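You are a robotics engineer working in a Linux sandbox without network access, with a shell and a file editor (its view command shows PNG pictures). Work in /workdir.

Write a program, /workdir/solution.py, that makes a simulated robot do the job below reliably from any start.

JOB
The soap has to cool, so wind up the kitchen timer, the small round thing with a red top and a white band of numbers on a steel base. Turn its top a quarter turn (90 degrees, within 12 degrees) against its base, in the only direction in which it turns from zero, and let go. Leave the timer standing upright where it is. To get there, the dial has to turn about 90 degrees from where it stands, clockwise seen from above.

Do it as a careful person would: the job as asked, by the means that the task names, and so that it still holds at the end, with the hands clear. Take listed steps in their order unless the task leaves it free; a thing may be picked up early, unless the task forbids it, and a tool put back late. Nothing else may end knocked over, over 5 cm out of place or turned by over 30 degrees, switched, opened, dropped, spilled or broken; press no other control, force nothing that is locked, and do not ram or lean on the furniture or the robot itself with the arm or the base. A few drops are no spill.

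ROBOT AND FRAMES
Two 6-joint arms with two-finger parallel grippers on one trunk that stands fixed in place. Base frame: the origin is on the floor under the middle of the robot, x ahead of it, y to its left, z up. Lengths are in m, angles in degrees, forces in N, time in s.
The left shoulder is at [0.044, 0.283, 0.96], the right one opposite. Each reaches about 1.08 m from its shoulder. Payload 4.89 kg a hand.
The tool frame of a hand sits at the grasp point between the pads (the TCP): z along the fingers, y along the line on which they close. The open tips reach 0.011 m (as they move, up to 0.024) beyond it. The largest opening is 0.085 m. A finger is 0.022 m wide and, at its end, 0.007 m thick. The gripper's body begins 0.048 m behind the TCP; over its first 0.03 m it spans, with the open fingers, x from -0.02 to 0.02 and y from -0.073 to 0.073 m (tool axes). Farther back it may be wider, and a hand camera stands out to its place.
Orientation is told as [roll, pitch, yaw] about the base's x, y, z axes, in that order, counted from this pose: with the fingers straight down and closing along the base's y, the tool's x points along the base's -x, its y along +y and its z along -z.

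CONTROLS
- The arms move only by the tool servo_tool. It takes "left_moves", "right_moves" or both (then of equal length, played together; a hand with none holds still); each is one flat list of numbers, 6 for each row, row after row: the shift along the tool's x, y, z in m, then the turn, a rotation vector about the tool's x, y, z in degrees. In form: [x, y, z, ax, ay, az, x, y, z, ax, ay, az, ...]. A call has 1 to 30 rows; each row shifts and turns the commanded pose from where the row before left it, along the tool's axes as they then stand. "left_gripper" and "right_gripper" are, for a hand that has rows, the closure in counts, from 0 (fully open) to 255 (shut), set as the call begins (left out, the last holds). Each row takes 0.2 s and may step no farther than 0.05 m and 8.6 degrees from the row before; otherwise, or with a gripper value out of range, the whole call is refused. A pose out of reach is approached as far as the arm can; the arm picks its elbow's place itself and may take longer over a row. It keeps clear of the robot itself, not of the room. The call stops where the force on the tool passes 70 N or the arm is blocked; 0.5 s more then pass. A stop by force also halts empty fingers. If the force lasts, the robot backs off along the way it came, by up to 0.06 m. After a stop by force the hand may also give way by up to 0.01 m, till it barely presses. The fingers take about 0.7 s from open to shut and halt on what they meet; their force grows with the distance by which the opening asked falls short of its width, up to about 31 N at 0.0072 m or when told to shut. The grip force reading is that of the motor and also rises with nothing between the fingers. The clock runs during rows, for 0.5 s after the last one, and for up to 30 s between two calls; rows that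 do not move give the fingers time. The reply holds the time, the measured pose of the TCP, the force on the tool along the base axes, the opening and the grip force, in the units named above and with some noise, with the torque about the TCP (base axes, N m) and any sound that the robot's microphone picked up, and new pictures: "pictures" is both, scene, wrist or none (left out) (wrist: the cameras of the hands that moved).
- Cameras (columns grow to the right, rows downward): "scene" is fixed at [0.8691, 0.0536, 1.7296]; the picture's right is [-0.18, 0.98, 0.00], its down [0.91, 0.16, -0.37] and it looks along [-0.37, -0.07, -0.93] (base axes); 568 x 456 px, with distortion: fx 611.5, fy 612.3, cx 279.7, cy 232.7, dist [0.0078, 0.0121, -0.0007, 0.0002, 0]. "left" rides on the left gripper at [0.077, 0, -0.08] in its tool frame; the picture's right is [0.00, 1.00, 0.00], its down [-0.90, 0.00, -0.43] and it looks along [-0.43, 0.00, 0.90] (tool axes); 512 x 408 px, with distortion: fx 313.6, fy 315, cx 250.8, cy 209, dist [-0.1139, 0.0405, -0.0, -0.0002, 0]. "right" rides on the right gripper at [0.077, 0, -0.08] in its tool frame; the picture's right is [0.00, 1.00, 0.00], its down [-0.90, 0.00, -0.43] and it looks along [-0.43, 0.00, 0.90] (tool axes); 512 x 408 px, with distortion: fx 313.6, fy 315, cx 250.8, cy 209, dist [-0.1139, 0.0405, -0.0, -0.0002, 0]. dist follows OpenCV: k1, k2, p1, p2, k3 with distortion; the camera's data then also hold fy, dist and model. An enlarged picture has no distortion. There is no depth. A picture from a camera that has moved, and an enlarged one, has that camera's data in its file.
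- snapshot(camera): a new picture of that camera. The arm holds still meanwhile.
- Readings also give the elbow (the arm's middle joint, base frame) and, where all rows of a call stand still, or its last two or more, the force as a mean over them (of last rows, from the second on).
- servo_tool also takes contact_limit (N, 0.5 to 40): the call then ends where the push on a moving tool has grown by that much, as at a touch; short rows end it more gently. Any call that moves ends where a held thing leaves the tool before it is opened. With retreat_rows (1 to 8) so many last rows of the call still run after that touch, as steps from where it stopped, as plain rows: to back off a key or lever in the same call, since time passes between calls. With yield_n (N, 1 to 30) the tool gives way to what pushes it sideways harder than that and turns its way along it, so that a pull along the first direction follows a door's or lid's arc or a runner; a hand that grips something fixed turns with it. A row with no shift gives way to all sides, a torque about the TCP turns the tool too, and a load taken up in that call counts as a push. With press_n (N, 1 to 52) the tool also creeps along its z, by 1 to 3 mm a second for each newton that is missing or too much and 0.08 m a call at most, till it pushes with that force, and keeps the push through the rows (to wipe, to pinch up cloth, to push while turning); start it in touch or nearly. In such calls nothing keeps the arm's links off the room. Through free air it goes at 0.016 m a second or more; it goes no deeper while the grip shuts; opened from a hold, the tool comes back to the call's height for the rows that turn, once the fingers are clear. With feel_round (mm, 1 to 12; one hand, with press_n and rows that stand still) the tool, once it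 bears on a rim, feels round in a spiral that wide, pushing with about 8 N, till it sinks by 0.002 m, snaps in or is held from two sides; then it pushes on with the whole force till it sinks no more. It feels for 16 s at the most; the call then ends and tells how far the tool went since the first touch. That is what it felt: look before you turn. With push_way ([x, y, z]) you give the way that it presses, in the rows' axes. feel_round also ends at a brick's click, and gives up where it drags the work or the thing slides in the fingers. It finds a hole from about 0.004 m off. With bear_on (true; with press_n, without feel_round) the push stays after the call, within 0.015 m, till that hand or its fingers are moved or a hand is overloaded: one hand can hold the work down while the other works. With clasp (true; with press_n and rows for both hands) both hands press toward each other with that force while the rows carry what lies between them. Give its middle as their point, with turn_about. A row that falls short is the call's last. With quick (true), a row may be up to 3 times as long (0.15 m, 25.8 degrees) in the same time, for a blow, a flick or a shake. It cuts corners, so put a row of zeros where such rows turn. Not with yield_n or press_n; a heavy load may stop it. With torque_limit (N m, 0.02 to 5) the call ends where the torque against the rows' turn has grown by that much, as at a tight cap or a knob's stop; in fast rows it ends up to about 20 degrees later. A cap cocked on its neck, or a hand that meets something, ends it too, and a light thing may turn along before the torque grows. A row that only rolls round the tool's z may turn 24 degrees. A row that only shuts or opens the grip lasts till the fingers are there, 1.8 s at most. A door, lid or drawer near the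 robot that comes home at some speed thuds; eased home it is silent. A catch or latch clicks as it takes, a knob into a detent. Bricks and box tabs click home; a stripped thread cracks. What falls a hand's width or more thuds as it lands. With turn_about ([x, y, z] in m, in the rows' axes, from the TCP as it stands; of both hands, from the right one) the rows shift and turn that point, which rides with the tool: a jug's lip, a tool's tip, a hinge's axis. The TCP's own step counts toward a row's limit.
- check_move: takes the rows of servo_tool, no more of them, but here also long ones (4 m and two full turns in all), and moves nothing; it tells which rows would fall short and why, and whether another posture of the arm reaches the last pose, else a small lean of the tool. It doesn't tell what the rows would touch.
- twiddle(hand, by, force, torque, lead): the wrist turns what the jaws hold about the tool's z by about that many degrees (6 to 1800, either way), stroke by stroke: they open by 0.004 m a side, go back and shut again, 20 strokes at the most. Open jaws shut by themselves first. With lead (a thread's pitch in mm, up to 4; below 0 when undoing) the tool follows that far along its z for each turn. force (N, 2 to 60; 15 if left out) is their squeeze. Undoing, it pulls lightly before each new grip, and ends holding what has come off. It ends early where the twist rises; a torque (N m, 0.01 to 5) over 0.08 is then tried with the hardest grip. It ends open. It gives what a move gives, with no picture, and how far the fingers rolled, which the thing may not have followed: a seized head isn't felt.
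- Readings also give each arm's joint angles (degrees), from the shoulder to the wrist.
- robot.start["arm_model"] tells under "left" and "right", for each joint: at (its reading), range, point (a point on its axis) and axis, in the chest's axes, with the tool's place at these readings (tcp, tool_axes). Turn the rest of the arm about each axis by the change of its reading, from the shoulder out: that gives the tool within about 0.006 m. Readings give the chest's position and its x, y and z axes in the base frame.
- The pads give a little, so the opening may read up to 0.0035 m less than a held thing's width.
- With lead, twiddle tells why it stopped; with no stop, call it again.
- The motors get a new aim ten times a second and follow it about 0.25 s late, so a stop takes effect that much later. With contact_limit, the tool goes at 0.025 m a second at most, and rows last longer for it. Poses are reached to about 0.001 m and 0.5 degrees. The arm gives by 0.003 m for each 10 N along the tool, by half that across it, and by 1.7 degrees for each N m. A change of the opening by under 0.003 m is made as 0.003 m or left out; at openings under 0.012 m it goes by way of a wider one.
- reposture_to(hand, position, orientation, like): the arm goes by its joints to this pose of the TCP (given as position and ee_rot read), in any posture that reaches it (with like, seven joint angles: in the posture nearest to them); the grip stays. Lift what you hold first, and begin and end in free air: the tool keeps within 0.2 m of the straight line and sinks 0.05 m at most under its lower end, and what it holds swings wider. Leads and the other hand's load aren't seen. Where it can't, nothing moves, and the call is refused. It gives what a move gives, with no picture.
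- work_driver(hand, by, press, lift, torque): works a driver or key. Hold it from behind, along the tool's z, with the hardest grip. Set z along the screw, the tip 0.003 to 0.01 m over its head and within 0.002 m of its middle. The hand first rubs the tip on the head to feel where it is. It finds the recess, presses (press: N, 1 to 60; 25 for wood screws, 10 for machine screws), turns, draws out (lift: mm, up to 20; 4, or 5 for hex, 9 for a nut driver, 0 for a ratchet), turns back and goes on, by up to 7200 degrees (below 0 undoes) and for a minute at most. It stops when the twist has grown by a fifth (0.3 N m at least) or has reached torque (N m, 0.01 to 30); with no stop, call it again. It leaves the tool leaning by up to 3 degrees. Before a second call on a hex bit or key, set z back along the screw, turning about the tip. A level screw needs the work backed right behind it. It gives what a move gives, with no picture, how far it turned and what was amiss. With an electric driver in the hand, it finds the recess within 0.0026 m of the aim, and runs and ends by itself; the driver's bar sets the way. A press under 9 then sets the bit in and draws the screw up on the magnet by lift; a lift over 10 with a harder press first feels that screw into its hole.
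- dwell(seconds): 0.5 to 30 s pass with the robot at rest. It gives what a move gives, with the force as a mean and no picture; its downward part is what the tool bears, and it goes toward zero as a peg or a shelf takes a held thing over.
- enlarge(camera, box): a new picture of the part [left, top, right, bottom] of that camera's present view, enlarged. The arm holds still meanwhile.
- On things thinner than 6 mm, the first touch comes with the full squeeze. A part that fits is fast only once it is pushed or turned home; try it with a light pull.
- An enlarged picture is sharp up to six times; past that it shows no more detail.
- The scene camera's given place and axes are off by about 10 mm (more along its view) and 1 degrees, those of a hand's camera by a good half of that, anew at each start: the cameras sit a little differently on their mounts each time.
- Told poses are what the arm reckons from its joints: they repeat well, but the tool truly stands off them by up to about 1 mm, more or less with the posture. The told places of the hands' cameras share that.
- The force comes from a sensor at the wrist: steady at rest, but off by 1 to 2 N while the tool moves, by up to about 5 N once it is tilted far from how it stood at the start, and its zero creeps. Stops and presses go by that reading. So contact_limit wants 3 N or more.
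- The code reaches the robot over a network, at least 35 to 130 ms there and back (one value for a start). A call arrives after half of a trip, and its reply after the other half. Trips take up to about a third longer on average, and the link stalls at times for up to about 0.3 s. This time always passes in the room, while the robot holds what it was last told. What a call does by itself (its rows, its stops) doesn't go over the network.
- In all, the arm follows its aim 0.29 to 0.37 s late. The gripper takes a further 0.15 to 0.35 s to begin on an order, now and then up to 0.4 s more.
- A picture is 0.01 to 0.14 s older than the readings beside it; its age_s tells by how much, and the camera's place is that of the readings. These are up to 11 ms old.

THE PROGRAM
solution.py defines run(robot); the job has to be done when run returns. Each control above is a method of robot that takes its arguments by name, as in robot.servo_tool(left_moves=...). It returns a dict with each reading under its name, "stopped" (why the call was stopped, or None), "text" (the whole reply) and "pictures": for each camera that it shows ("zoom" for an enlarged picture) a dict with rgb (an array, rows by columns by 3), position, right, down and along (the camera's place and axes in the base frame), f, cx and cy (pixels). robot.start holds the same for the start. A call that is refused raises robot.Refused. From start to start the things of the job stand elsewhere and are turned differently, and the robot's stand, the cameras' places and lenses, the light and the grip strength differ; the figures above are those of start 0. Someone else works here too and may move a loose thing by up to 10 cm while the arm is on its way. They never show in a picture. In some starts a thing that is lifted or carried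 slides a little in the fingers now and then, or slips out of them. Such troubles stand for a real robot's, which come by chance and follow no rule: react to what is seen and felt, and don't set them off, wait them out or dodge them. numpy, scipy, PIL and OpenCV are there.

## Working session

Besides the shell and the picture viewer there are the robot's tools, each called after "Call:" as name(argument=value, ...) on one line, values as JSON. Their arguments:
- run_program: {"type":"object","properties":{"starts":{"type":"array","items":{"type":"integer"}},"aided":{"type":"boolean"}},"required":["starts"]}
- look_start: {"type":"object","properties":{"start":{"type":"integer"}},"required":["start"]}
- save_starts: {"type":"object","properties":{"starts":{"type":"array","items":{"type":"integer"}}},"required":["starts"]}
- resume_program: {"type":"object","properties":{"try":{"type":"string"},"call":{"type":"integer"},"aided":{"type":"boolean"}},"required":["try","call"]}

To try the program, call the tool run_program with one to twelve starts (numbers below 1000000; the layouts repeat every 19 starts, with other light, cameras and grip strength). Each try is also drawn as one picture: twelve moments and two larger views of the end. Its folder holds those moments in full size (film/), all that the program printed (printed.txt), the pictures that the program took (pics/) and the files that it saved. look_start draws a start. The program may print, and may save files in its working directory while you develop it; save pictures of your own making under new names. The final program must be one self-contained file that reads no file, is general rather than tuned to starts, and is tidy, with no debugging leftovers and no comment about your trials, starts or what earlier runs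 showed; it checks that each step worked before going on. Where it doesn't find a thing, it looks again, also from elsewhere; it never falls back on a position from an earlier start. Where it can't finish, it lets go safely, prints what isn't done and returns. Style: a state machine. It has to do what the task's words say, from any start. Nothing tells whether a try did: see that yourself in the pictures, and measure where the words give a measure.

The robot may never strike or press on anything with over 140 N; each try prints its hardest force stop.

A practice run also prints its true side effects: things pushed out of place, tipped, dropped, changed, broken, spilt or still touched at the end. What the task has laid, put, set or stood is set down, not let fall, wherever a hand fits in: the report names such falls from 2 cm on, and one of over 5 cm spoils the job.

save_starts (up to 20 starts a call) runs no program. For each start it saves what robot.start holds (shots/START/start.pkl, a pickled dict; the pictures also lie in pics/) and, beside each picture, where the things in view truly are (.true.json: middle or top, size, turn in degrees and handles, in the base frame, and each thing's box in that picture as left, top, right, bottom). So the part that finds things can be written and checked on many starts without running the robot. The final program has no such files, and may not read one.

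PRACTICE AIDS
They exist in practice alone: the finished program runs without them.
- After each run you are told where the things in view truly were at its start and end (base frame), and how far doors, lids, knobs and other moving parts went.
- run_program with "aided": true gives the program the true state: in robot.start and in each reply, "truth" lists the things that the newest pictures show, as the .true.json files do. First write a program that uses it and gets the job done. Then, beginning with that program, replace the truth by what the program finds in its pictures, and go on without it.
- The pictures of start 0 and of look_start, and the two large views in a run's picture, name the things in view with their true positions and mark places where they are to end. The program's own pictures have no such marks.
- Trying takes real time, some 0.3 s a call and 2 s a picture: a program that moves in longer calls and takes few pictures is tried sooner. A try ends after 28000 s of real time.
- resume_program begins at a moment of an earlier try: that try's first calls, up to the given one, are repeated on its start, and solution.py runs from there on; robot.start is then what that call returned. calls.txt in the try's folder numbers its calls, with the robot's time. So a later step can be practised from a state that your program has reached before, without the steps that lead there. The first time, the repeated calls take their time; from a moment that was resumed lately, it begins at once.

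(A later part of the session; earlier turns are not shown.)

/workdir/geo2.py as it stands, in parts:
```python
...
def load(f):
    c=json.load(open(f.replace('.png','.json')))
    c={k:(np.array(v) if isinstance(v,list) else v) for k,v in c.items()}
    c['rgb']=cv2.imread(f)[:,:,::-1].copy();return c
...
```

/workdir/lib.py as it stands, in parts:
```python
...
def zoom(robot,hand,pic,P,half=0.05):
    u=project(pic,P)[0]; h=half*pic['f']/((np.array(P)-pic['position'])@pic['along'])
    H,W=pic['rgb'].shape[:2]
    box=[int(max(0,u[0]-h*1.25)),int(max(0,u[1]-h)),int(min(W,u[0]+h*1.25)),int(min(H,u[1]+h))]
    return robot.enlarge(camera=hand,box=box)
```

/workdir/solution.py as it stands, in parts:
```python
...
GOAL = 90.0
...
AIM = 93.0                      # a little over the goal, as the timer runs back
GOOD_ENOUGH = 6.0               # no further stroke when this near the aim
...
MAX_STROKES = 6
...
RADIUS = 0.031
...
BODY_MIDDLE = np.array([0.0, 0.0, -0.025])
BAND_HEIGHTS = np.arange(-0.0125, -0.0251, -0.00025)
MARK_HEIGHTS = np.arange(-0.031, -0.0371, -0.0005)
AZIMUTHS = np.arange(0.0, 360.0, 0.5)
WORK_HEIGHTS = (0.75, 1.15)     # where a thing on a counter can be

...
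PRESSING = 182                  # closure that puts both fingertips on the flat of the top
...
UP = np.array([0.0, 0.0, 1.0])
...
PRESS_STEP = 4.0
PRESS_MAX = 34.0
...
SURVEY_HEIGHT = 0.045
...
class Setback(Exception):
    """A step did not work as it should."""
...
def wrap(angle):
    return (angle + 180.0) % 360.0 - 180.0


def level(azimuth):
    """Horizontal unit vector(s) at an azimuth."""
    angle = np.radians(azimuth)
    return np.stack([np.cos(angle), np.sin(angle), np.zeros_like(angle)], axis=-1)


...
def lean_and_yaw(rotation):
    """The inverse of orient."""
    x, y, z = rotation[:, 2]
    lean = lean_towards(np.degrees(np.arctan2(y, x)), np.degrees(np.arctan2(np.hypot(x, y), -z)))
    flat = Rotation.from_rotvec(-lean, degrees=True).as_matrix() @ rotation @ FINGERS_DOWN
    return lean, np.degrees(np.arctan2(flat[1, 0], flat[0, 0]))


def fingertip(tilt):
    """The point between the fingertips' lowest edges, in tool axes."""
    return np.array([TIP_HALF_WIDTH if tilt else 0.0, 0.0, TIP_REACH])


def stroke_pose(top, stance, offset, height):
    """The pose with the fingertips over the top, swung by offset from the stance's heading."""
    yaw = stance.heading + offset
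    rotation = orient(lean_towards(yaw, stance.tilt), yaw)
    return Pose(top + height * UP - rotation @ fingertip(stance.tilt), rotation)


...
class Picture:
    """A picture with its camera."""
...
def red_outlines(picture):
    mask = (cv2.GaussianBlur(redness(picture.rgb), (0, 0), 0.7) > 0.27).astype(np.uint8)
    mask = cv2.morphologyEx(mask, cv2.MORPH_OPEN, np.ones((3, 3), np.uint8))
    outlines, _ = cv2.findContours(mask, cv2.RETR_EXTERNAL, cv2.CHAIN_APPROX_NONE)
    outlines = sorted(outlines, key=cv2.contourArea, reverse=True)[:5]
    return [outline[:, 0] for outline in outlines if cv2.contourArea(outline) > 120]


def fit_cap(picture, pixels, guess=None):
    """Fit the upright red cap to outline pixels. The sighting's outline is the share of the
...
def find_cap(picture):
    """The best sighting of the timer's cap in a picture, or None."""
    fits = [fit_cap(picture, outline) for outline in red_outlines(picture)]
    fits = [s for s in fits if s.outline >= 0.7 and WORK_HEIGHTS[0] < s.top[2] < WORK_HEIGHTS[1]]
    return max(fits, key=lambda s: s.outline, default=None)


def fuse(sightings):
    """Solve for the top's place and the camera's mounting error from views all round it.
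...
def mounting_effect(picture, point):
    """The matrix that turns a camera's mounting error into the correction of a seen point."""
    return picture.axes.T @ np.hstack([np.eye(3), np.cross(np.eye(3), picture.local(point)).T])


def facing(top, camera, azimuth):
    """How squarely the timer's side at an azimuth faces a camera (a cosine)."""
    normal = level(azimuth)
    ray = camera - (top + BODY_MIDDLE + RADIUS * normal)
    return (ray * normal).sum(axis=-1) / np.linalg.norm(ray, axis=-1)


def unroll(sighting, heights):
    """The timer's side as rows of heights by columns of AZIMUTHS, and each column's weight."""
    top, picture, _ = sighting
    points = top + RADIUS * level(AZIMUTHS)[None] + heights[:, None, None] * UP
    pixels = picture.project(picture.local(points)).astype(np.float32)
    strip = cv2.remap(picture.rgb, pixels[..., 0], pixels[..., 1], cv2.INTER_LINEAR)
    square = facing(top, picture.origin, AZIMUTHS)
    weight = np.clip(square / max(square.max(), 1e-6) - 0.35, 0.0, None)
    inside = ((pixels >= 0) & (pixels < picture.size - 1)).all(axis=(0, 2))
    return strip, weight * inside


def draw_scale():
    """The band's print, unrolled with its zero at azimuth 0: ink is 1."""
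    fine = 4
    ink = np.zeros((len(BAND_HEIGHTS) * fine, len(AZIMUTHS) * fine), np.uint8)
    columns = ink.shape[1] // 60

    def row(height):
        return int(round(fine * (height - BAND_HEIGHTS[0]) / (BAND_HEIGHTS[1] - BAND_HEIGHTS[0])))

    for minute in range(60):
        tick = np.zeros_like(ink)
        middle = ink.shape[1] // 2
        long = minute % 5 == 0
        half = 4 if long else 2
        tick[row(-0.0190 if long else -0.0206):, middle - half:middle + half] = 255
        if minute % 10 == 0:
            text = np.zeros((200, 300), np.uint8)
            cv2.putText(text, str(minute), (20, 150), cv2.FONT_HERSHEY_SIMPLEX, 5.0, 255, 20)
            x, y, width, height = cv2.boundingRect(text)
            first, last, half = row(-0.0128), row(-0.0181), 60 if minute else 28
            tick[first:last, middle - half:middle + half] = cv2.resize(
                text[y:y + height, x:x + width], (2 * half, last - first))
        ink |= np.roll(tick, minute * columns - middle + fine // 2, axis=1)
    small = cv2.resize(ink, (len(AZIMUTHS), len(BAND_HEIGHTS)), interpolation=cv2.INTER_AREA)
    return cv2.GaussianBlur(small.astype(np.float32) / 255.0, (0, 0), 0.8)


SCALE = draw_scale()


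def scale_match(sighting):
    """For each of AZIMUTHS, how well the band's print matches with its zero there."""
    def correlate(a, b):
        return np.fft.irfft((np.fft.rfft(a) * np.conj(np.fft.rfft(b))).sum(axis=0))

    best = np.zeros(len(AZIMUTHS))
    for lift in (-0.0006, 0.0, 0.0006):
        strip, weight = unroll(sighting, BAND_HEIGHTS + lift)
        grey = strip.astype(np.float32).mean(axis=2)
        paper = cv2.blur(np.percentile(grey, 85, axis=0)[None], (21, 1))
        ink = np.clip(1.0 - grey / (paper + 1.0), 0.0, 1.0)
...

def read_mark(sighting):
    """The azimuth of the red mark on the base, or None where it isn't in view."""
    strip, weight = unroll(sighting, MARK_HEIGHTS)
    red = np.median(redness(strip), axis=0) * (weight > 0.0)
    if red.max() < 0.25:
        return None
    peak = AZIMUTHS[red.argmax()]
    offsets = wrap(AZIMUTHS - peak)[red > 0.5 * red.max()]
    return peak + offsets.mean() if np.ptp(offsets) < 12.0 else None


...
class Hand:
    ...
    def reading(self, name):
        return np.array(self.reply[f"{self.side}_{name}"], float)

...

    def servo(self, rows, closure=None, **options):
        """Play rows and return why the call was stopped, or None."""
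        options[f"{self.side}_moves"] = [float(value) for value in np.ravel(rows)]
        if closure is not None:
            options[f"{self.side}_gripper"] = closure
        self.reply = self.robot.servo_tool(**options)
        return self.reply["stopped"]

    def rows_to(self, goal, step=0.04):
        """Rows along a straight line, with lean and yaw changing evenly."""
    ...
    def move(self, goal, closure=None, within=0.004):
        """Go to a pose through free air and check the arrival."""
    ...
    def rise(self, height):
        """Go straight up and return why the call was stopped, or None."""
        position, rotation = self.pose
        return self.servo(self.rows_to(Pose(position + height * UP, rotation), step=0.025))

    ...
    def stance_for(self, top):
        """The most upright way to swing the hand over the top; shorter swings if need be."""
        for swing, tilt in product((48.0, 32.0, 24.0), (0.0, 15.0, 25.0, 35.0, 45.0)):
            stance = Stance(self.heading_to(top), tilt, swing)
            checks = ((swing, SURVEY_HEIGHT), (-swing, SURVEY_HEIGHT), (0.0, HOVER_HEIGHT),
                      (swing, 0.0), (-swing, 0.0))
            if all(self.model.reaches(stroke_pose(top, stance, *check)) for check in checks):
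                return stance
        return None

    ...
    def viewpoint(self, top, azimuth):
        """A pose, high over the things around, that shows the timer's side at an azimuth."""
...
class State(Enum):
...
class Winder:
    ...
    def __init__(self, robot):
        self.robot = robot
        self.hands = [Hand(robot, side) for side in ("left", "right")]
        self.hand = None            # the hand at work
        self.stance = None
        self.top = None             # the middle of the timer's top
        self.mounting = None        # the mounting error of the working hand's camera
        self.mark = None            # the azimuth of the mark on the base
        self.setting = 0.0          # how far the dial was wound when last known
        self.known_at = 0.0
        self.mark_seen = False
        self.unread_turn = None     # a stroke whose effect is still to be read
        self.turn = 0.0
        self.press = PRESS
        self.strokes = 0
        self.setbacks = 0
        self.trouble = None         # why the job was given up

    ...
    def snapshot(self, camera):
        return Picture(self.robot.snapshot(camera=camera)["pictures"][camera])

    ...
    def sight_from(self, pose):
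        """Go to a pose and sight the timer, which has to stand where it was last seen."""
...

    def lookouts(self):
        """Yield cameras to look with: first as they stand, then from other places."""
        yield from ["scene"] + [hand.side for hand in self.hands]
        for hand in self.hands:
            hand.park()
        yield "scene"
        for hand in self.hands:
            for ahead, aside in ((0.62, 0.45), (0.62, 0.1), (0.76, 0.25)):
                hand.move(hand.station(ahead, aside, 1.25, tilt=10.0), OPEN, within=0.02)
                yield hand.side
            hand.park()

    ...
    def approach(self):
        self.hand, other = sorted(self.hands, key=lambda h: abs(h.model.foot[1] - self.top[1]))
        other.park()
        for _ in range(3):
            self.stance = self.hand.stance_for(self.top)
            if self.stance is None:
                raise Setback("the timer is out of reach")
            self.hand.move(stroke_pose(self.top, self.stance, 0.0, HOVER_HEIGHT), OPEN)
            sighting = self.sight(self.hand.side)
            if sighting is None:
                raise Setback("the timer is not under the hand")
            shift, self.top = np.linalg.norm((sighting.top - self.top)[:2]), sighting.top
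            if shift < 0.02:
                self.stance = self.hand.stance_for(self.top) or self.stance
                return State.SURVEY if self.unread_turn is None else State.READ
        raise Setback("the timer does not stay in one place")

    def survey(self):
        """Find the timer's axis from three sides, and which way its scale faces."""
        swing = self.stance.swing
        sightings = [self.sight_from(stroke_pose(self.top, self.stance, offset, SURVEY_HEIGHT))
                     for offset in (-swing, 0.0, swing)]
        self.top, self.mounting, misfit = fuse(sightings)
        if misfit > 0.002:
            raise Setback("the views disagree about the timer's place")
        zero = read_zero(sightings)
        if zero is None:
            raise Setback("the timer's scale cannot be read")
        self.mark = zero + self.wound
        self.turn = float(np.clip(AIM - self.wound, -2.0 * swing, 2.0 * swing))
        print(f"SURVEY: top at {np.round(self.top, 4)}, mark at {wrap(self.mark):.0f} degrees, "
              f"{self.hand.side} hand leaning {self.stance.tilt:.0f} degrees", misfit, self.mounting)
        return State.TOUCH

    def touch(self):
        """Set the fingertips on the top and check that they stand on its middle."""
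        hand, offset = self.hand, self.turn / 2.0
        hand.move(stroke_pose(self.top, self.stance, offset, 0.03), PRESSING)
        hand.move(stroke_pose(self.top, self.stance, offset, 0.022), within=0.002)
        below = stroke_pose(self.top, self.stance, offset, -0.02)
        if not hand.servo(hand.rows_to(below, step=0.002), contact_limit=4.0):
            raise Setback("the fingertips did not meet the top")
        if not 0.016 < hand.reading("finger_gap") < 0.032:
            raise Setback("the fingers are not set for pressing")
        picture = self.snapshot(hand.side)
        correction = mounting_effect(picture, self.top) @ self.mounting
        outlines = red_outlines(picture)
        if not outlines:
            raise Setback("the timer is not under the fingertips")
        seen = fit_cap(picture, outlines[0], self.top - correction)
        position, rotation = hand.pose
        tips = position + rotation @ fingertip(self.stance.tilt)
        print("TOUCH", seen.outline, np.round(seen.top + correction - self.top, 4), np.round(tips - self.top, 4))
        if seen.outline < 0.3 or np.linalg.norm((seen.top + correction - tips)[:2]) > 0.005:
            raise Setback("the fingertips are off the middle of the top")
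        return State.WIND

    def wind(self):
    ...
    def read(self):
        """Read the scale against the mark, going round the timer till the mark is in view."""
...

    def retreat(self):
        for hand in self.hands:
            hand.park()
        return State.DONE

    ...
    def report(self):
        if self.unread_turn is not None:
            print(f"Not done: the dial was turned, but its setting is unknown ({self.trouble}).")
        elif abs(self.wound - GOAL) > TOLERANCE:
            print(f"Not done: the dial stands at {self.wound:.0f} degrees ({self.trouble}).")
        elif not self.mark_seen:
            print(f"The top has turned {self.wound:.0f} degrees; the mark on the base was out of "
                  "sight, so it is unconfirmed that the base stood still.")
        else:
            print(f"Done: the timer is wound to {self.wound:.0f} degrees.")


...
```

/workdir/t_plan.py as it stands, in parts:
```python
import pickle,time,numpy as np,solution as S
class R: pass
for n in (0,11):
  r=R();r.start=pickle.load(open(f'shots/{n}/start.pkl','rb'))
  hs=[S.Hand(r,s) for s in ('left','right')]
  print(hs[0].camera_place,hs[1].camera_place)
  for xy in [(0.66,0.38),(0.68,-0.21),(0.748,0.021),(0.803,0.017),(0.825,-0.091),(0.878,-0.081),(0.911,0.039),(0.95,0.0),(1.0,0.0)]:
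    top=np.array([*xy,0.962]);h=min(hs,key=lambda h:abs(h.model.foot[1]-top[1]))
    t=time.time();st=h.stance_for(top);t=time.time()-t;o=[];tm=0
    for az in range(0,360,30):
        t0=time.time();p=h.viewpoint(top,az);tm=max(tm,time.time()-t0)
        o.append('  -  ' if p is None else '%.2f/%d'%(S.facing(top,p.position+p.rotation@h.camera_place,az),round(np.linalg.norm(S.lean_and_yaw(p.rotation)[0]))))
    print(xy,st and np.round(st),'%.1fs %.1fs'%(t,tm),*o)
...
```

Call:
run_program(starts=[0,7,12,8])

```text
start 0: the program ran to its end; ended at 122 s after 140 calls; force stops 0; side effects: none; picture: runs/007_start0/film.png
truly, at the start (base frame, m): dial middle [0.748, 0.021, 0.948], turned to 0.0 degrees (shut 0.0, open 355.0); kitchen timer middle [0.748, 0.021, 0.917], turned 16.0 degrees; kitchen scale tare button middle [0.974, 0.28, 0.919], slid to -0.0 (shut 0.0, open 0.002)
truly, at the end (base frame, m): dial middle [0.748, 0.021, 0.948], turned to 0.0 degrees (shut 0.0, open 355.0)
truly, parts that move: dial turns from 0 (shut) to 355 (open) degrees: 0 at the start, 0 to 0 on the way, 0 at the end; kitchen scale tare button slides from 0 (shut) to 2 (open) mm: -0 at the start, -0 to -0 on the way, -0 at the end
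FIND: the scene camera sees the timer at [0.762 0.018 0.957]
SURVEY: the timer's scale cannot be read
FIND: the left camera sees the timer at [0.741 0.021 0.956]
SURVEY: the timer's scale cannot be read
FIND: the left camera sees the timer at [0.741 0.021 0.957]
SURVEY: the timer's scale cannot be read
FIND: the left camera sees the timer at [0.742 0.021 0.956]
SURVEY: the timer's scale cannot be read
FIND: the left camera sees the timer at [0.742 0.021 0.956]
SURVEY: the timer's scale cannot be read
FIND: the left camera sees the timer at [0.741 0.021 0.956]
SURVEY: the timer's scale cannot be read
FIND: the left camera sees the timer at [0.741 0.021 0.956]
SURVEY: the timer's scale cannot be read
FIND: the left camera sees the timer at [0.741 0.021 0.956]
SURVEY: the timer's scale cannot be read
Not done: the dial stands at 0 degrees (the timer's scale cannot be read).

start 7: the program ran to its end; ended at 117 s after 137 calls; force stops 0; side effects: none; picture: runs/007_start7/film.png
truly, at the start (base frame, m): dial middle [0.737, 0.277, 0.948], turned to 0.0 degrees (shut 0.0, open 355.0); kitchen timer middle [0.737, 0.277, 0.917], turned 111.0 degrees
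truly, at the end (base frame, m): dial middle [0.737, 0.277, 0.948], turned to 0.0 degrees (shut 0.0, open 355.0); kitchen timer middle [0.737, 0.277, 0.917], turned 111.0 degrees
truly, parts that move: dial turns from 0 (shut) to 355 (open) degrees: 0 at the start, 0 to 0 on the way, 0 at the end; kitchen scale tare button slides from 0 (shut) to 2 (open) mm: -0 at the start, -0 to -0 on the way, -0 at the end
FIND: the scene camera sees the timer at [0.741 0.261 0.954]
SURVEY: the timer's scale cannot be read
FIND: the left camera sees the timer at [0.736 0.273 0.96 ]
SURVEY: the timer's scale cannot be read
FIND: the left camera sees the timer at [0.735 0.273 0.96 ]
SURVEY: the timer's scale cannot be read
FIND: the left camera sees the timer at [0.735 0.273 0.96 ]
SURVEY: the timer's scale cannot be read
FIND: the left camera sees the timer at [0.735 0.273 0.96 ]
SURVEY: the timer's scale cannot be read
FIND: the left camera sees the timer at [0.735 0.273 0.96 ]
SURVEY: the timer's scale cannot be read
FIND: the left camera sees the timer at [0.736 0.273 0.96 ]
SURVEY: the timer's scale cannot be read
FIND: the left camera sees the timer at [0.736 0.273 0.96 ]
SURVEY: the timer's scale cannot be read
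Not done: the dial stands at 0 degrees (the timer's scale cannot be read).

start 12: the program ran to its end; ended at 134 s after 122 calls; force stops 0; side effects: none; picture: runs/007_start12/film.png
truly, at the start (base frame, m): dial middle [0.911, 0.039, 0.948], turned to 0.0 degrees (shut 0.0, open 355.0)
truly, at the end (base frame, m): dial middle [0.911, 0.039, 0.948], turned to 80.8 degrees (shut 0.0, open 355.0)
truly, parts that move: dial turns from 0 (shut) to 355 (open) degrees: 0 at the start, 0 to 91.9 on the way, 80.8 at the end; kitchen scale tare button slides from 0 (shut) to 2 (open) mm: -0 at the start, -0 to -0 on the way, -0 at the end
FIND: the scene camera sees the timer at [0.912 0.037 0.954]
SURVEY: top at [0.9104 0.0385 0.9606], mark at 76 degrees, left hand leaning 25 degrees 0.00014664417880356294 [-0.00140849  0.00266358  0.00302604 -0.00223756 -0.000466    0.00039351]
TOUCH 0.9583333333333334 [ 0.0009 -0.0001 -0.0005] [-0.0001  0.0003  0.0013]
WIND: the hand turned 93 degrees, pushing with 25 N [0.9107 0.0387 0.9879] 0.0248
[0.9113 0.0378 1.0154]
READ: the timer's scale cannot be read
FIND: the scene camera sees the timer at [0.913 0.037 0.953]
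READ: the timer's scale cannot be read
FIND: the scene camera sees the timer at [0.913 0.037 0.953]
READ: the timer's scale cannot be read
FIND: the scene camera sees the timer at [0.913 0.037 0.953]
READ: the timer's scale cannot be read
FIND: the scene camera sees the timer at [0.913 0.037 0.953]
READ: the timer's scale cannot be read
FIND: the scene camera sees the timer at [0.913 0.037 0.954]
READ: the timer's scale cannot be read
FIND: the scene camera sees the timer at [0.913 0.037 0.954]
READ: the timer's scale cannot be read
FIND: the scene camera sees the timer at [0.913 0.037 0.954]
READ: the timer's scale cannot be read
Not done: the dial was turned, but its setting is unknown (the timer's scale cannot be read).

start 8: the program ran to its end; ended at 110 s after 122 calls; force stops 0; side effects: none; picture: runs/007_start8/film.png
truly, at the start (base frame, m): dial middle [0.681, -0.212, 0.948], turned to 0.0 degrees (shut 0.0, open 355.0); kitchen timer middle [0.681, -0.212, 0.917], turned -143.0 degrees
truly, at the end (base frame, m): dial middle [0.682, -0.212, 0.948], turned to 83.6 degrees (shut 0.0, open 355.0); kitchen timer middle [0.682, -0.212, 0.917], turned -143.0 degrees
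truly, parts that move: dial turns from 0 (shut) to 355 (open) degrees: 0 at the start, 0 to 92.2 on the way, 83.6 at the end
FIND: the scene camera sees the timer at [ 0.684 -0.22   0.993]
SURVEY: top at [ 0.6805 -0.2133  0.9686], mark at 127 degrees, right hand leaning 0 degrees 0.00018761009551944405 [ 0.00207462  0.0023969   0.00107809 -0.00177906  0.00130719 -0.00014539]
TOUCH 0.7916666666666666 [-0.0002 -0.0002 -0.0008] [ 0.0002 -0.0004 -0.0072]
WIND: the hand turned 93 degrees, pushing with 24 N [ 0.6812 -0.2125  0.9849] 0.0228
[ 0.6804 -0.213   1.0175]
READ: the timer's scale cannot be read
FIND: the scene camera sees the timer at [ 0.684 -0.22   0.993]
READ: the timer's scale cannot be read
FIND: the scene camera sees the timer at [ 0.684 -0.22   0.993]
READ: the timer's scale cannot be read
FIND: the scene camera sees the timer at [ 0.684 -0.22   0.993]
READ: the timer's scale cannot be read
FIND: the scene camera sees the timer at [ 0.684 -0.22   0.993]
READ: the timer's scale cannot be read
FIND: the scene camera sees the timer at [ 0.684 -0.22   0.993]
READ: the timer's scale cannot be read
FIND: the scene camera sees the timer at [ 0.684 -0.22   0.993]
READ: the timer's scale cannot be read
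FIND: the scene camera sees the timer at [ 0.684 -0.22   0.993]
READ: the timer's scale cannot be read
Not done: the dial was turned, but its setting is unknown (the timer's scale cannot be read).
```

```bash
cd /workdir; cat > t_band.py <<'E'
import numpy as np,cv2,glob,solution as S,geo,time
ims=[cv2.cvtColor((255-255*np.roll(S.SCALE,40,1)).astype(np.uint8),cv2.COLOR_GRAY2BGR)]
def Z(n):return sorted(glob.glob(f'runs/007_start{n}/pics/*zoom.png'))
for fs,z in ((Z(0)[1:5],286),(Z(7)[1:5],21),(Z(12)[2:5],76),(Z(12)[5:8],345),(Z(8)[2:5],127),(Z(8)[5:7],35)):
  for f in fs:
    s=S.find_cap(S.Picture(geo.load(f)))
    m=S.scale_match(s);zz=S.AZIMUTHS[m.argmax()]
    print(f[5:],'%.2f'%s.outline,np.round(s.top,4),zz,z,np.round([m[np.abs(S.wrap(S.AZIMUTHS-z-k*60))<3].max() for k in range(6)],2),S.read_mark(s))
    st,w=S.unroll(s,S.BAND_HEIGHTS);ims.append(np.roll((st*(w>0)[None,:,None])[:,:,::-1],40-2*z,1))
cv2.imwrite('m.png',cv2.resize(np.vstack(ims),None,fx=1.6,fy=1.2))
E
python3 t_band.py
```

```text
007_start0/pics/007_zoom.png 1.00 [0.7429 0.0257 0.9562] 345.5 286 [0.32 0.37 0.35 0.28 0.29 0.34] None
007_start0/pics/010_zoom.png 1.00 [0.7431 0.0257 0.9563] 285.5 286 [0.66 0.65 0.62 0.56 0.54 0.62] None
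007_start0/pics/013_zoom.png 1.00 [0.7475 0.0273 0.9566] 105.5 286 [0.39 0.39 0.43 0.53 0.38 0.4 ] None
007_start0/pics/017_zoom.png 1.00 [0.7434 0.0253 0.9563] 285.5 286 [0.75 0.71 0.68 0.64 0.58 0.69] None
007_start7/pics/007_zoom.png 1.00 [0.7336 0.2756 0.9603] 201.0 21 [0.42 0.4  0.34 0.48 0.39 0.39] None
007_start7/pics/010_zoom.png 1.00 [0.7342 0.2779 0.9598] 20.5 21 [0.8  0.66 0.63 0.71 0.69 0.74] None
007_start7/pics/014_zoom.png 1.00 [0.7338 0.2754 0.96  ] 201.0 21 [0.61 0.58 0.43 0.65 0.56 0.58] None
007_start7/pics/017_zoom.png 1.00 [0.7354 0.2738 0.9602] 201.0 21 [0.46 0.46 0.48 0.55 0.44 0.46] None
007_start12/pics/010_zoom.png 1.00 [0.9105 0.043  0.9602] 75.5 76 [0.7  0.54 0.65 0.64 0.66 0.63] 74.5
007_start12/pics/014_zoom.png 1.00 [0.907  0.0415 0.9602] 76.0 76 [0.76 0.51 0.68 0.69 0.68 0.72] None
007_start12/pics/017_zoom.png 1.00 [0.9059 0.0381 0.9604] 75.5 76 [0.83 0.68 0.52 0.74 0.67 0.73] None
007_start12/pics/030_zoom.png 1.00 [0.9069 0.0427 0.9606] 164.5 345 [0.43 0.44 0.44 0.56 0.42 0.43] None
007_start12/pics/033_zoom.png 1.00 [0.9151 0.0409 0.9629] 344.5 345 [0.84 0.65 0.71 0.77 0.75 0.81] 75.0
007_start12/pics/038_zoom.png 1.00 [0.9125 0.0367 0.9535] 244.0 345 [ 0.06  0.06  0.04 -0.02  0.08  0.05] None
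007_start8/pics/010_zoom.png 1.00 [ 0.6769 -0.2137  0.9684] 127.0 127 [0.81 0.58 0.65 0.65 0.62 0.57] 126.75
007_start8/pics/013_zoom.png 1.00 [ 0.6785 -0.2166  0.9683] 127.0 127 [0.83 0.61 0.78 0.8  0.78 0.81] None
007_start8/pics/017_zoom.png 1.00 [ 0.6814 -0.2168  0.9683] 127.0 127 [0.87 0.77 0.62 0.79 0.76 0.82] None
007_start8/pics/030_zoom.png 1.00 [ 0.6794 -0.2165  0.9686] 215.0 35 [0.45 0.43 0.39 0.54 0.43 0.43] None
007_start8/pics/033_zoom.png 1.00 [ 0.6772 -0.2128  0.9687] 35.5 35 [0.84 0.64 0.66 0.75 0.71 0.76] 126.5
```

View /workdir/m.png

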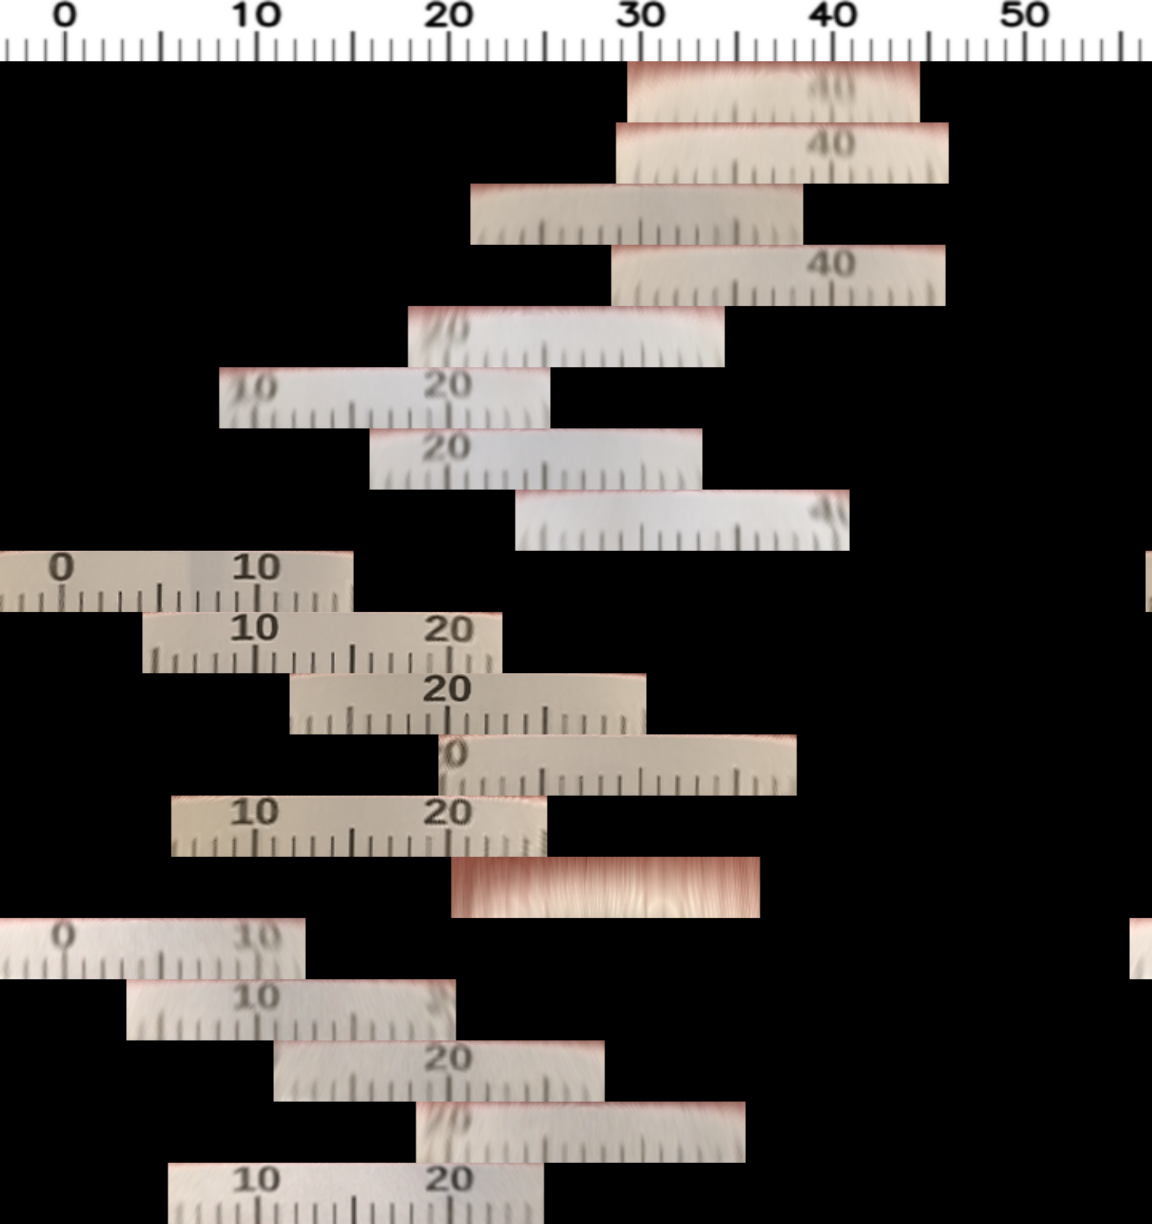

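```bash
cd /workdir; cat > t_tune.py <<'E'
import numpy as np,cv2,glob,solution as S,geo,itertools
from solution import *
def Z(n):return sorted(glob.glob(f'runs/007_start{n}/pics/*zoom.png'))
data=[]
for fs,z in ((Z(0)[2:5],286),(Z(7)[2:5],21),(Z(12)[2:5],76),(Z(12)[5:7],345),(Z(8)[2:5],127),(Z(8)[5:7],35),(sorted(glob.glob('runs/002_start0/pics/*zoom.png')),286)):
    data.append(([S.find_cap(S.Picture(geo.load(f))) for f in fs],z))
def draw(font,th,half2,half1,top,bot,blur):
    fine = 4
    ink = np.zeros((len(BAND_HEIGHTS) * fine, len(AZIMUTHS) * fine), np.uint8)
    columns = ink.shape[1] // 60
    def row(height):
        return int(round(fine * (height - BAND_HEIGHTS[0]) / (BAND_HEIGHTS[1] - BAND_HEIGHTS[0])))
    for minute in range(60):
        tick = np.zeros_like(ink);middle = ink.shape[1] // 2;long = minute % 5 == 0;half = 4 if long else 2
        tick[row(-0.0190 if long else -0.0206):, middle - half:middle + half] = 255
        if minute in (0,10,20,40,50):
            text = np.zeros((200, 300), np.uint8)
            cv2.putText(text, str(minute), (20, 150), font, 5.0, 255, th)
            x, y, width, height = cv2.boundingRect(text)
            first, last, half = row(top), row(bot), half2 if minute else half1
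            tick[first:last, middle - half:middle + half] = cv2.resize(text[y:y + height, x:x + width], (2 * half, last - first))
        ink |= np.roll(tick, minute * columns - middle + fine // 2, axis=1)
    small = cv2.resize(ink, (len(AZIMUTHS), len(BAND_HEIGHTS)), interpolation=cv2.INTER_AREA)
    return cv2.GaussianBlur(small.astype(np.float32) / 255.0, (0, 0), blur)
def correlate(a, b): return np.fft.irfft((np.fft.rfft(a) * np.conj(np.fft.rfft(b))).sum(axis=0))
cache={}
def inks(s):
    if id(s) not in cache:
        o=[]
        for lift in (-0.0008,-0.0004,0.0,0.0004):
            strip, weight = unroll(s, BAND_HEIGHTS + lift)
            grey = strip[...,0].astype(np.float32)
            paper = cv2.blur(np.percentile(grey, 85, axis=0)[None], (21, 1))
            ink = np.clip(1.0 - grey / (paper + 1.0), 0.0, 1.0)
            weight=weight/weight.sum()
            o.append((ink-(ink*weight).sum(1,keepdims=True),weight))
        cache[id(s)]=o
    return cache[id(s)]
def match(s,T):
    best=None
    for k,(ink,w) in enumerate(inks(s)):
        mean=np.fft.irfft(np.fft.rfft(w)*np.conj(np.fft.rfft(T)))
        spread=correlate(w[None],T**2)-(mean**2).sum(0)
        m=correlate(w*ink,T)/np.sqrt(spread*(w*ink**2).sum()+1e-9)
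        if best is None or m.max()>best[0].max():best=(m,k)
    return best
def score(T,show=False):
    out=[];tops=[]
    for ss,z in data:
        ms=[match(s,T) for s in ss];near=np.abs(wrap(AZIMUTHS-z))<10
        m=np.mean([x[0] for x in ms],0);out.append(m[near].max()-m[~near].max());tops.append(m.max())
        if show:print(z,'%.2f %.3f'%(m.max(),out[-1]),[('%.2f/%.2f'%(x[near].max(),x[~near].max()),k) for x,k in ms])
    return np.mean(out),np.min(out),np.mean(tops)
res=[]
for p in itertools.product((0,2,3,4),(14,19,24),(59,62),(28,),(-0.0126,-0.0129),(-0.0179,-0.0182),(0.8,1.2)):
    res.append((score(draw(*p)),p))
for key in (0,2):
    res.sort(key=lambda r:-r[0][key])
    for r in res[:4]:print(np.round(r[0],3),r[1])
score(draw(*res[0][1]),True)
E
python3 t_tune.py
```

```text
[0.137 0.06  0.808] (0, 24, 59, 28, -0.0126, -0.0182, 1.2)
[0.137 0.055 0.809] (2, 19, 59, 28, -0.0126, -0.0182, 1.2)
[0.137 0.044 0.802] (2, 24, 59, 28, -0.0126, -0.0182, 1.2)
[0.136 0.067 0.799] (0, 24, 62, 28, -0.0126, -0.0182, 1.2)
[0.124 0.037 0.821] (4, 14, 59, 28, -0.0129, -0.0182, 1.2)
[0.13  0.064 0.82 ] (2, 14, 59, 28, -0.0129, -0.0182, 1.2)
[0.117 0.027 0.819] (4, 14, 59, 28, -0.0129, -0.0179, 1.2)
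[0.113 0.042 0.819] (3, 14, 59, 28, -0.0129, -0.0179, 1.2)
286 0.86 0.223 [('0.87/0.74', 0), ('0.83/0.56', 0), ('0.89/0.74', 0)]
21 0.81 0.166 [('0.84/0.75', 0), ('0.81/0.67', 0), ('0.81/0.65', 0)]
76 0.79 0.065 [('0.74/0.69', 1), ('0.78/0.73', 1), ('0.85/0.75', 1)]
345 0.81 0.148 [('0.74/0.53', 1), ('0.87/0.80', 1)]
127 0.87 0.104 [('0.84/0.70', 1), ('0.87/0.83', 1), ('0.89/0.82', 0)]
35 0.82 0.123 [('0.77/0.60', 1), ('0.89/0.82', 1)]
286 0.79 0.037 [('0.82/0.78', 1), ('0.72/0.69', 2), ('0.81/0.78', 1)]
```

```bash
cd /workdir; sed -i '/^res=\[\]/,$d' t_tune.py; cat > t_tune2.py <<'E'
from t_tune import *
import t_tune
T=draw(2,18,59,28,-0.0128,-0.0182,1.0)
base=S.unroll
for R in (0.031,0.0312,0.0314,0.0316,0.0318):
    def un(s,h):
        S.RADIUS=R;o=base(s,h);S.RADIUS=0.031;return o
    t_tune.unroll=un;cache.clear()
    print(R,np.round(score(T),3),[match(s,T)[1] for ss,z in data for s in ss])
R=0.0314;cache.clear()
acc=0;W=0
for ss,z in data:
    for s in ss:
        m,k=match(s,T);ink,w=inks(s)[k];near=np.abs(wrap(AZIMUTHS-z))<10;sh=np.argmax(m*near)
        q=facing(s.top,s.picture.origin,AZIMUTHS).max()**4
        ink=ink-np.median(ink[:,w>0],axis=1,keepdims=True)
        acc=acc+np.roll(ink*w*q,-sh,1);W=W+np.roll(w*q,-sh)
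A=acc/(W+1e-12)
cv2.imwrite('m.png',cv2.resize(np.roll(np.vstack([255-255*T,255-np.clip(A*400,0,255)]),40,1).astype(np.uint8),None,fx=2.7,fy=2.7,interpolation=cv2.INTER_CUBIC))
E
python3 t_tune2.py
```

```text
0.031 [0.13  0.054 0.819] [0, 0, 0, 1, 0, 0, 1, 1, 2, 1, 1, 1, 1, 1, 1, 1, 1, 2, 1]
0.0312 [0.14  0.079 0.856] [2, 2, 2, 3, 3, 2, 2, 2, 3, 2, 3, 3, 3, 3, 3, 3, 3, 2, 3]
0.0314 [0.106 0.07  0.772] [3, 3, 3, 3, 3, 3, 3, 3, 3, 3, 3, 3, 3, 3, 3, 3, 3, 2, 3]
0.0316 [0.045 0.01  0.563] [3, 3, 3, 3, 3, 3, 3, 3, 3, 3, 3, 3, 3, 3, 3, 3, 3, 2, 3]
0.0318 [ 0.009 -0.012  0.396] [3, 3, 3, 3, 3, 3, 3, 3, 3, 3, 3, 3, 3, 3, 3, 3, 3, 2, 3]
```

View /workdir/m.png

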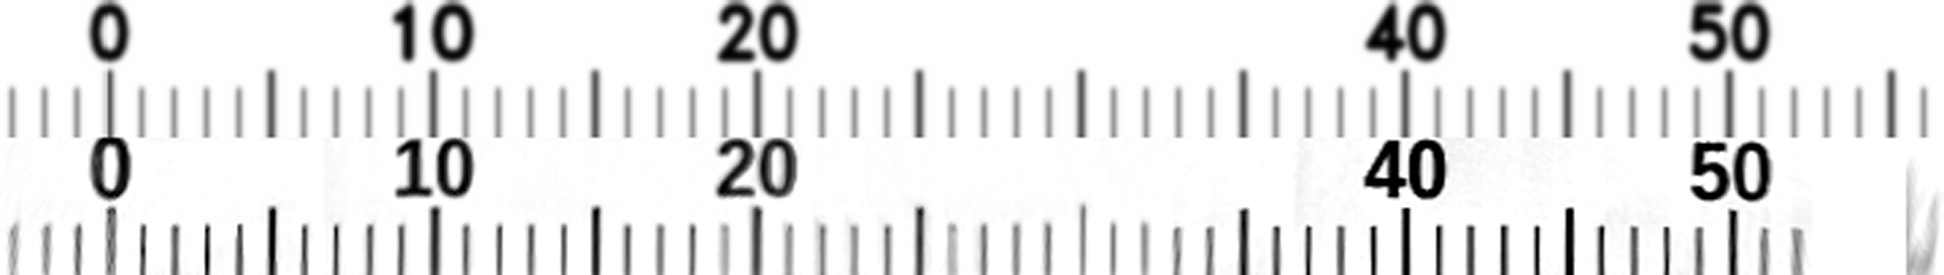

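```bash
cd /workdir; cp solution.py v1.py; python3 - <<'E'
import re
s=open('solution.py').read()
a=s.index('def draw_scale():');b=s.index('def read_mark(')
new='''def draw_scale():
    """The band's print, unrolled with its zero at azimuth 0: ink is 1."""
    pixel = 0.00005
    circumference = 2.0 * np.pi * BAND_RADIUS
    upper, lower = BAND_HEIGHTS[0] + BAND_STEP / 2.0, BAND_HEIGHTS[-1] - BAND_STEP / 2.0
    ink = np.zeros((round((upper - lower) / pixel), round(circumference / pixel)), np.uint8)

    def line(points, width):
        pixels = np.round((np.array(points) - [0.0, upper]) * [1.0, -1.0] / pixel).astype(np.int32)
        cv2.polylines(ink, [pixels], False, 255, round(width / pixel))

    for minute in range(61):
        x = circumference * (minute / 60.0 + 0.5 / len(AZIMUTHS))
        end, width = (-0.0192, 0.0005) if minute % 5 == 0 else (-0.0207, 0.0003)
        line([(x, lower), (x, end)], width)
        number = str(minute % 60) if minute % 60 in PRINTED_NUMBERS else ""
        for place, digit in enumerate(number):
            corner = x + 0.0042 * (place - len(number) / 2.0) + 0.00075, -0.01325
            line(corner + np.array(DIGITS[digit]) * [0.00027, -0.000445], 0.0009)
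    small = cv2.resize(ink, (len(AZIMUTHS), len(BAND_HEIGHTS)), interpolation=cv2.INTER_AREA)
    return cv2.GaussianBlur(small.astype(np.float32) / 255.0, (0, 0), 0.9)


SCALE = draw_scale()


def scale_match(sighting):
    """For each of AZIMUTHS, how well the band's print matches with its zero there."""
    def correlate(a, b):
        return np.fft.irfft(np.fft.rfft(a) * np.conj(np.fft.rfft(b)))

    matches = []
    for lift in (-0.0008, -0.0004, 0.0, 0.0004, 0.0008):
        strip, weight = unroll(sighting, BAND_HEIGHTS + lift)
        light = strip[..., 0].astype(np.float32)
        paper = cv2.blur(np.percentile(light, 85, axis=0)[None], (21, 1))
        ink = np.clip(1.0 - light / (paper + 1.0), 0.0, 1.0)
        weight = weight / (weight.sum() + 1e-9)
        ink = ink - (weight * ink).sum(axis=1, keepdims=True)
        spread = (correlate(weight, SCALE ** 2) - correlate(weight, SCALE) ** 2).sum(axis=0)
        matches.append(correlate(weight * ink, SCALE).sum(axis=0)
                       / np.sqrt(spread * (weight * ink ** 2).sum() + 1e-9))
    return max(matches, key=np.max)


def read_zero(sightings):
    """The azimuth of the scale's zero, or None where the print isn't clear."""
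    squareness = [max(facing(s.top, s.picture.origin, AZIMUTHS).max(), 0.01) for s in sightings]
    match = np.average([scale_match(s) for s in sightings], axis=0, weights=squareness)
    zero = AZIMUTHS[match.argmax()]
    rival = match[np.abs(wrap(AZIMUTHS - zero)) > 10.0].max()
    return zero if match.max() > 0.5 and match.max() - rival > 0.04 else None


'''
s=s[:a]+new+s[b:]
s=s.replace('''BAND_HEIGHTS = np.arange(-0.0125, -0.0251, -0.00025)
''','''BAND_RADIUS = 0.0312
BAND_STEP = 0.00025
BAND_HEIGHTS = np.arange(-0.0125, -0.0251, -BAND_STEP)
''')
s=s.replace('''WORK_HEIGHTS =''','''PRINTED_NUMBERS = (0, 10, 20, 40, 50)
DIGITS = {                      # pen strokes in a box of 10 by 10, y downwards
    "0": [(5, 0), (8, 1), (10, 3), (10, 7), (8, 9), (5, 10), (2, 9), (0, 7), (0, 3), (2, 1), (5, 0)],
    "1": [(1, 2), (5, 0), (5, 10), (1, 10), (10, 10)],
    "2": [(0, 2), (2, 0.5), (5, 0), (8, 0.5), (10, 2.5), (8, 5), (2, 8), (0, 10), (10, 10)],
    "4": [(8, 10), (8, 0), (7, 0), (-1, 7.5), (11, 7.5)],
    "5": [(9, 0), (1.5, 0), (1, 4.5), (5, 3.5), (9, 4.5), (10, 7), (8, 9.5), (4, 10), (0, 8.5)],
}
WORK_HEIGHTS =''')
s=s.replace("points = top + RADIUS * level(AZIMUTHS)[None]","points = top + BAND_RADIUS * level(AZIMUTHS)[None]")
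open('solution.py','w').write(s)
E
cat > t_tune3.py <<'E'
from t_tune import *
for ss,z in data:
    ms=[S.scale_match(s) for s in ss];near=np.abs(wrap(AZIMUTHS-z))<10
    print(z,S.read_zero(ss),['%.2f/%.2f'%(x[near].max(),x[~near].max()) for x in ms])
A=cv2.imread('m.png',0);T=cv2.resize(np.roll(255-255*S.SCALE,40,1).astype(np.uint8),None,fx=2.7,fy=2.7,interpolation=cv2.INTER_CUBIC)
cv2.imwrite('m2.png',np.vstack([T,A[A.shape[0]//2:]]))
E
python3 t_tune3.py
```

```text
286 285.5 ['0.91/0.77', '0.89/0.66', '0.94/0.76']
21 21.0 ['0.89/0.80', '0.89/0.74', '0.87/0.73']
76 75.5 ['0.90/0.73', '0.91/0.78', '0.93/0.81']
345 344.5 ['0.87/0.65', '0.93/0.81']
127 127.0 ['0.88/0.68', '0.91/0.85', '0.91/0.84']
35 35.0 ['0.79/0.65', '0.90/0.80']
286 286.0 ['0.92/0.81', '0.84/0.72', '0.91/0.82']
```

View /workdir/m2.png

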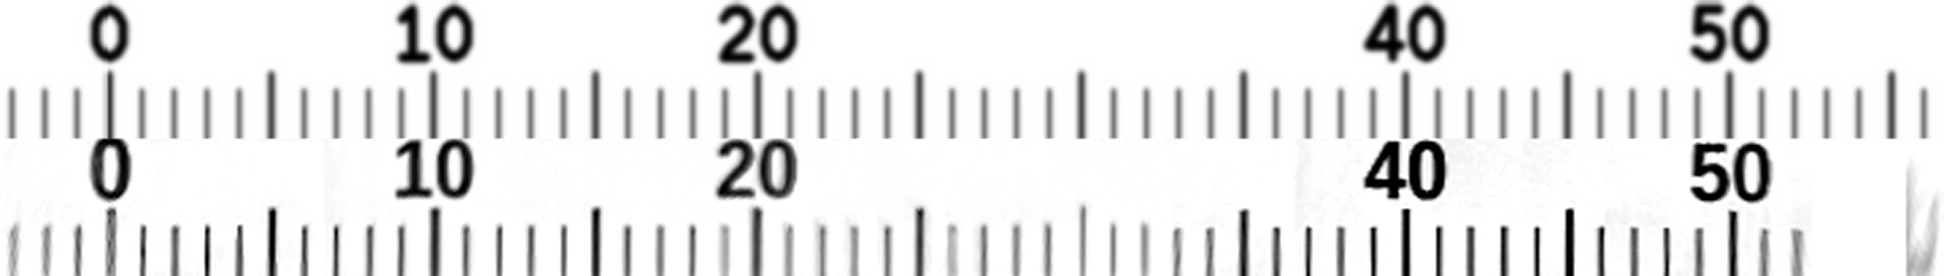

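```bash
cd /workdir; python3 --version; python3 - <<'E'
s=open('solution.py').read()
s=s.replace('''    def lookouts(self):''','''    def read_dial(self, sightings, azimuth, need_mark):
        """Return the azimuths of the scale's zero and of the mark (None if unseen). Goes round
        the timer, beginning at an azimuth, as long as the sightings don't tell."""
        def evaluate():
            marks = [mark for mark in map(read_mark, sightings) if mark is not None]
            return read_zero(sightings), marks[-1] if marks else None

        zero, mark = evaluate()
        for further in (0.0, -60.0, -120.0, 180.0, 120.0, 60.0):
            if zero is not None and (mark is not None or not need_mark):
                break
            pose = self.hand.viewpoint(self.top, azimuth + further)
            if pose is not None:
                sightings = sightings + [self.sight_from(pose)]
                zero, mark = evaluate()
        if zero is None:
            raise Setback("the timer's scale cannot be read")
        return zero, mark

    def lookouts(self):''')
a=s.index('    def survey(self):');b=s.index('    def retreat(self):')
s=s[:a]+'''    def survey(self):
        """Find the timer's axis from three sides, and which way its scale faces."""
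        swing = self.stance.swing
        sightings = [self.sight_from(stroke_pose(self.top, self.stance, offset, SURVEY_HEIGHT))
                     for offset in (-swing, 0.0, swing)]
        top, mounting, misfit = fuse(sightings)
        if misfit > 0.002:
            raise Setback("the views disagree about the timer's place")
        self.top, self.mounting = top, mounting
        zero, _ = self.read_dial(sightings, self.stance.heading + 180.0, need_mark=False)
        self.mark = zero + self.wound
        self.turn = float(np.clip(AIM - self.wound, -2.0 * swing, 2.0 * swing))
        print(f"SURVEY: top at {np.round(self.top, 4)}, mark at {wrap(self.mark):.0f} degrees, "
              f"{self.hand.side} hand leaning {self.stance.tilt:.0f} degrees")
        print("dbg", round(misfit * 1000, 2), np.round(self.mounting * 1000, 1))
        return State.TOUCH

    def touch(self):
        """Set the fingertips on the top and check that they stand on its middle."""
        hand, offset = self.hand, self.turn / 2.0
        hand.move(stroke_pose(self.top, self.stance, offset, 0.035), PRESSING)
        hand.move(stroke_pose(self.top, self.stance, offset, 0.025), within=0.002)
        below = stroke_pose(self.top, self.stance, offset, -0.025)
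        if not hand.servo(hand.rows_to(below, step=0.002), contact_limit=4.0):
            raise Setback("the fingertips did not meet the top")
        if not 0.016 < hand.reading("finger_gap") < 0.032:
            raise Setback("the fingers are not set for pressing")
        picture = self.snapshot(hand.side)
        outlines = red_outlines(picture)
        if not outlines:
            raise Setback("the timer is not under the fingertips")
        correction = mounting_effect(picture, self.top) @ self.mounting
        seen = fit_cap(picture, outlines[0], self.top - correction)
        miss = seen.top + correction - hand.tips(self.stance.tilt)
        print("dbg touch", round(seen.outline, 2), np.round(miss * 1000, 1))
        if seen.outline < 0.3 or np.linalg.norm(miss[:2]) > 0.005:
            raise Setback("the fingertips are off the middle of the top")
        return State.WIND

    def wind(self):
        """Press, turn about the timer's axis (clockwise for a positive turn) and lift off."""
        hand = self.hand
        position, rotation = hand.pose
        down = rotation.T @ -UP
        count = int(abs(self.turn) / 5.0) + 1
        still, turning = np.zeros(6), np.append(np.zeros(3), down * self.turn / count)
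        self.strokes += 1
        self.unread = True
        stopped = hand.servo([still] * 7 + [turning] * count + [still] * 2, press_n=self.press,
                             push_way=down.tolist(),
                             turn_about=(rotation.T @ (self.top - position)).tolist())
        push, sunk = hand.reading("ft_force")[2], position[2] - hand.pose.position[2]
        turned = wrap(lean_and_yaw(rotation)[1] - lean_and_yaw(hand.pose.rotation)[1])
        print(f"WIND: the hand turned {turned:.0f} degrees, pushing with {push:.0f} N")
        print("dbg", round(sunk * 1000, 1), hand.reading("finger_gap"))
        if stopped:
            raise Setback(f"the stroke was stopped: {stopped}")
        if sunk > 0.008:
            raise Setback("the fingertips slid off the top")
        if hand.rise(0.06) or hand.pose.position[2] < position[2] + 0.015:
            raise Setback("the hand does not come off the timer")
        return State.READ

    def read(self):
        """Read the scale against the mark and decide whether another stroke is needed."""
        offset = np.clip(-self.turn / 2.0, -self.stance.swing, self.stance.swing)
        first = self.sight_from(stroke_pose(self.top, self.stance, offset, SURVEY_HEIGHT))
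        zero, mark = self.read_dial([first], self.mark, need_mark=True)
        self.mark_seen = mark is not None
        if self.mark_seen:
            self.mark = mark
        before = self.wound
        self.setting, self.known_at = GOAL + wrap(self.mark - zero - GOAL), self.now
        self.unread = False
        print(f"READ: the dial stands at {self.setting:.1f} degrees")
        print("dbg", zero, mark)
        if abs(self.setting - AIM) <= GOOD_ENOUGH:
            return State.RETREAT
        if self.strokes >= MAX_STROKES:
            self.trouble = "the dial does not follow the hand"
            return State.RETREAT
        if (self.setting - before) / self.turn < 0.8:
            self.press = min(self.press + PRESS_STEP, PRESS_MAX)
        return State.APPROACH

'''+s[b:]
s=s.replace("        self.unread_turn = None     # a stroke whose effect is still to be read\n        self.turn = 0.0\n","        self.turn = 0.0             # the present stroke, clockwise\n        self.unread = False         # whether its effect is still to be read\n")
s=s.replace("State.SURVEY if self.unread_turn is None else State.READ","State.READ if self.unread else State.SURVEY")
s=s.replace("if self.unread_turn is not None:","if self.unread:")
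s=s.replace('''    def servo(self, rows''','''    def tips(self, tilt):
        position, rotation = self.pose
        return position + rotation @ fingertip(tilt)

    def servo(self, rows''')
s=s.replace("product((48.0, 32.0, 24.0), (0.0, 15.0, 25.0, 35.0, 45.0))","product((48.0, 32.0, 24.0, 17.0), (0.0, 15.0, 25.0, 35.0, 45.0, 55.0))")
open('solution.py','w').write(s)
E
python3 t_plan.py | sed -n 7,10p
cat > last.py <<'E'
import glob,sys,re
n=max(d.split('/')[1][:3] for d in glob.glob('runs/*'))
for d in sorted(glob.glob(f'runs/{n}*')):print(d);print(open(d+'/printed.txt').read())
E
```

```text
Python 3.13.15
(0.878, -0.081) [22. 15. 48.] 0.0s 0.3s 0.25/15 0.18/15 0.31/15 0.41/15 0.41/15 0.46/15 0.45/0 0.45/0 0.47/15 0.42/15 0.40/15 0.38/15
(0.911, 0.039) [-24.  35.  48.] 0.0s 0.3s   -   0.30/30 0.39/15 0.43/15 0.47/15 0.49/15 0.48/15 0.47/30 0.40/30 0.36/30 0.18/30   -  
(0.95, 0.0) [25. 45. 48.] 0.0s 0.3s   -     -     -     -   0.39/30 0.46/30 0.52/30 0.54/30 0.50/30 0.42/30 0.32/30   -  
(1.0, 0.0) [24. 55. 32.] 0.1s 0.5s   -     -     -     -     -   0.50/45 0.50/45 0.42/45 0.55/45 0.42/45   -     -  
```

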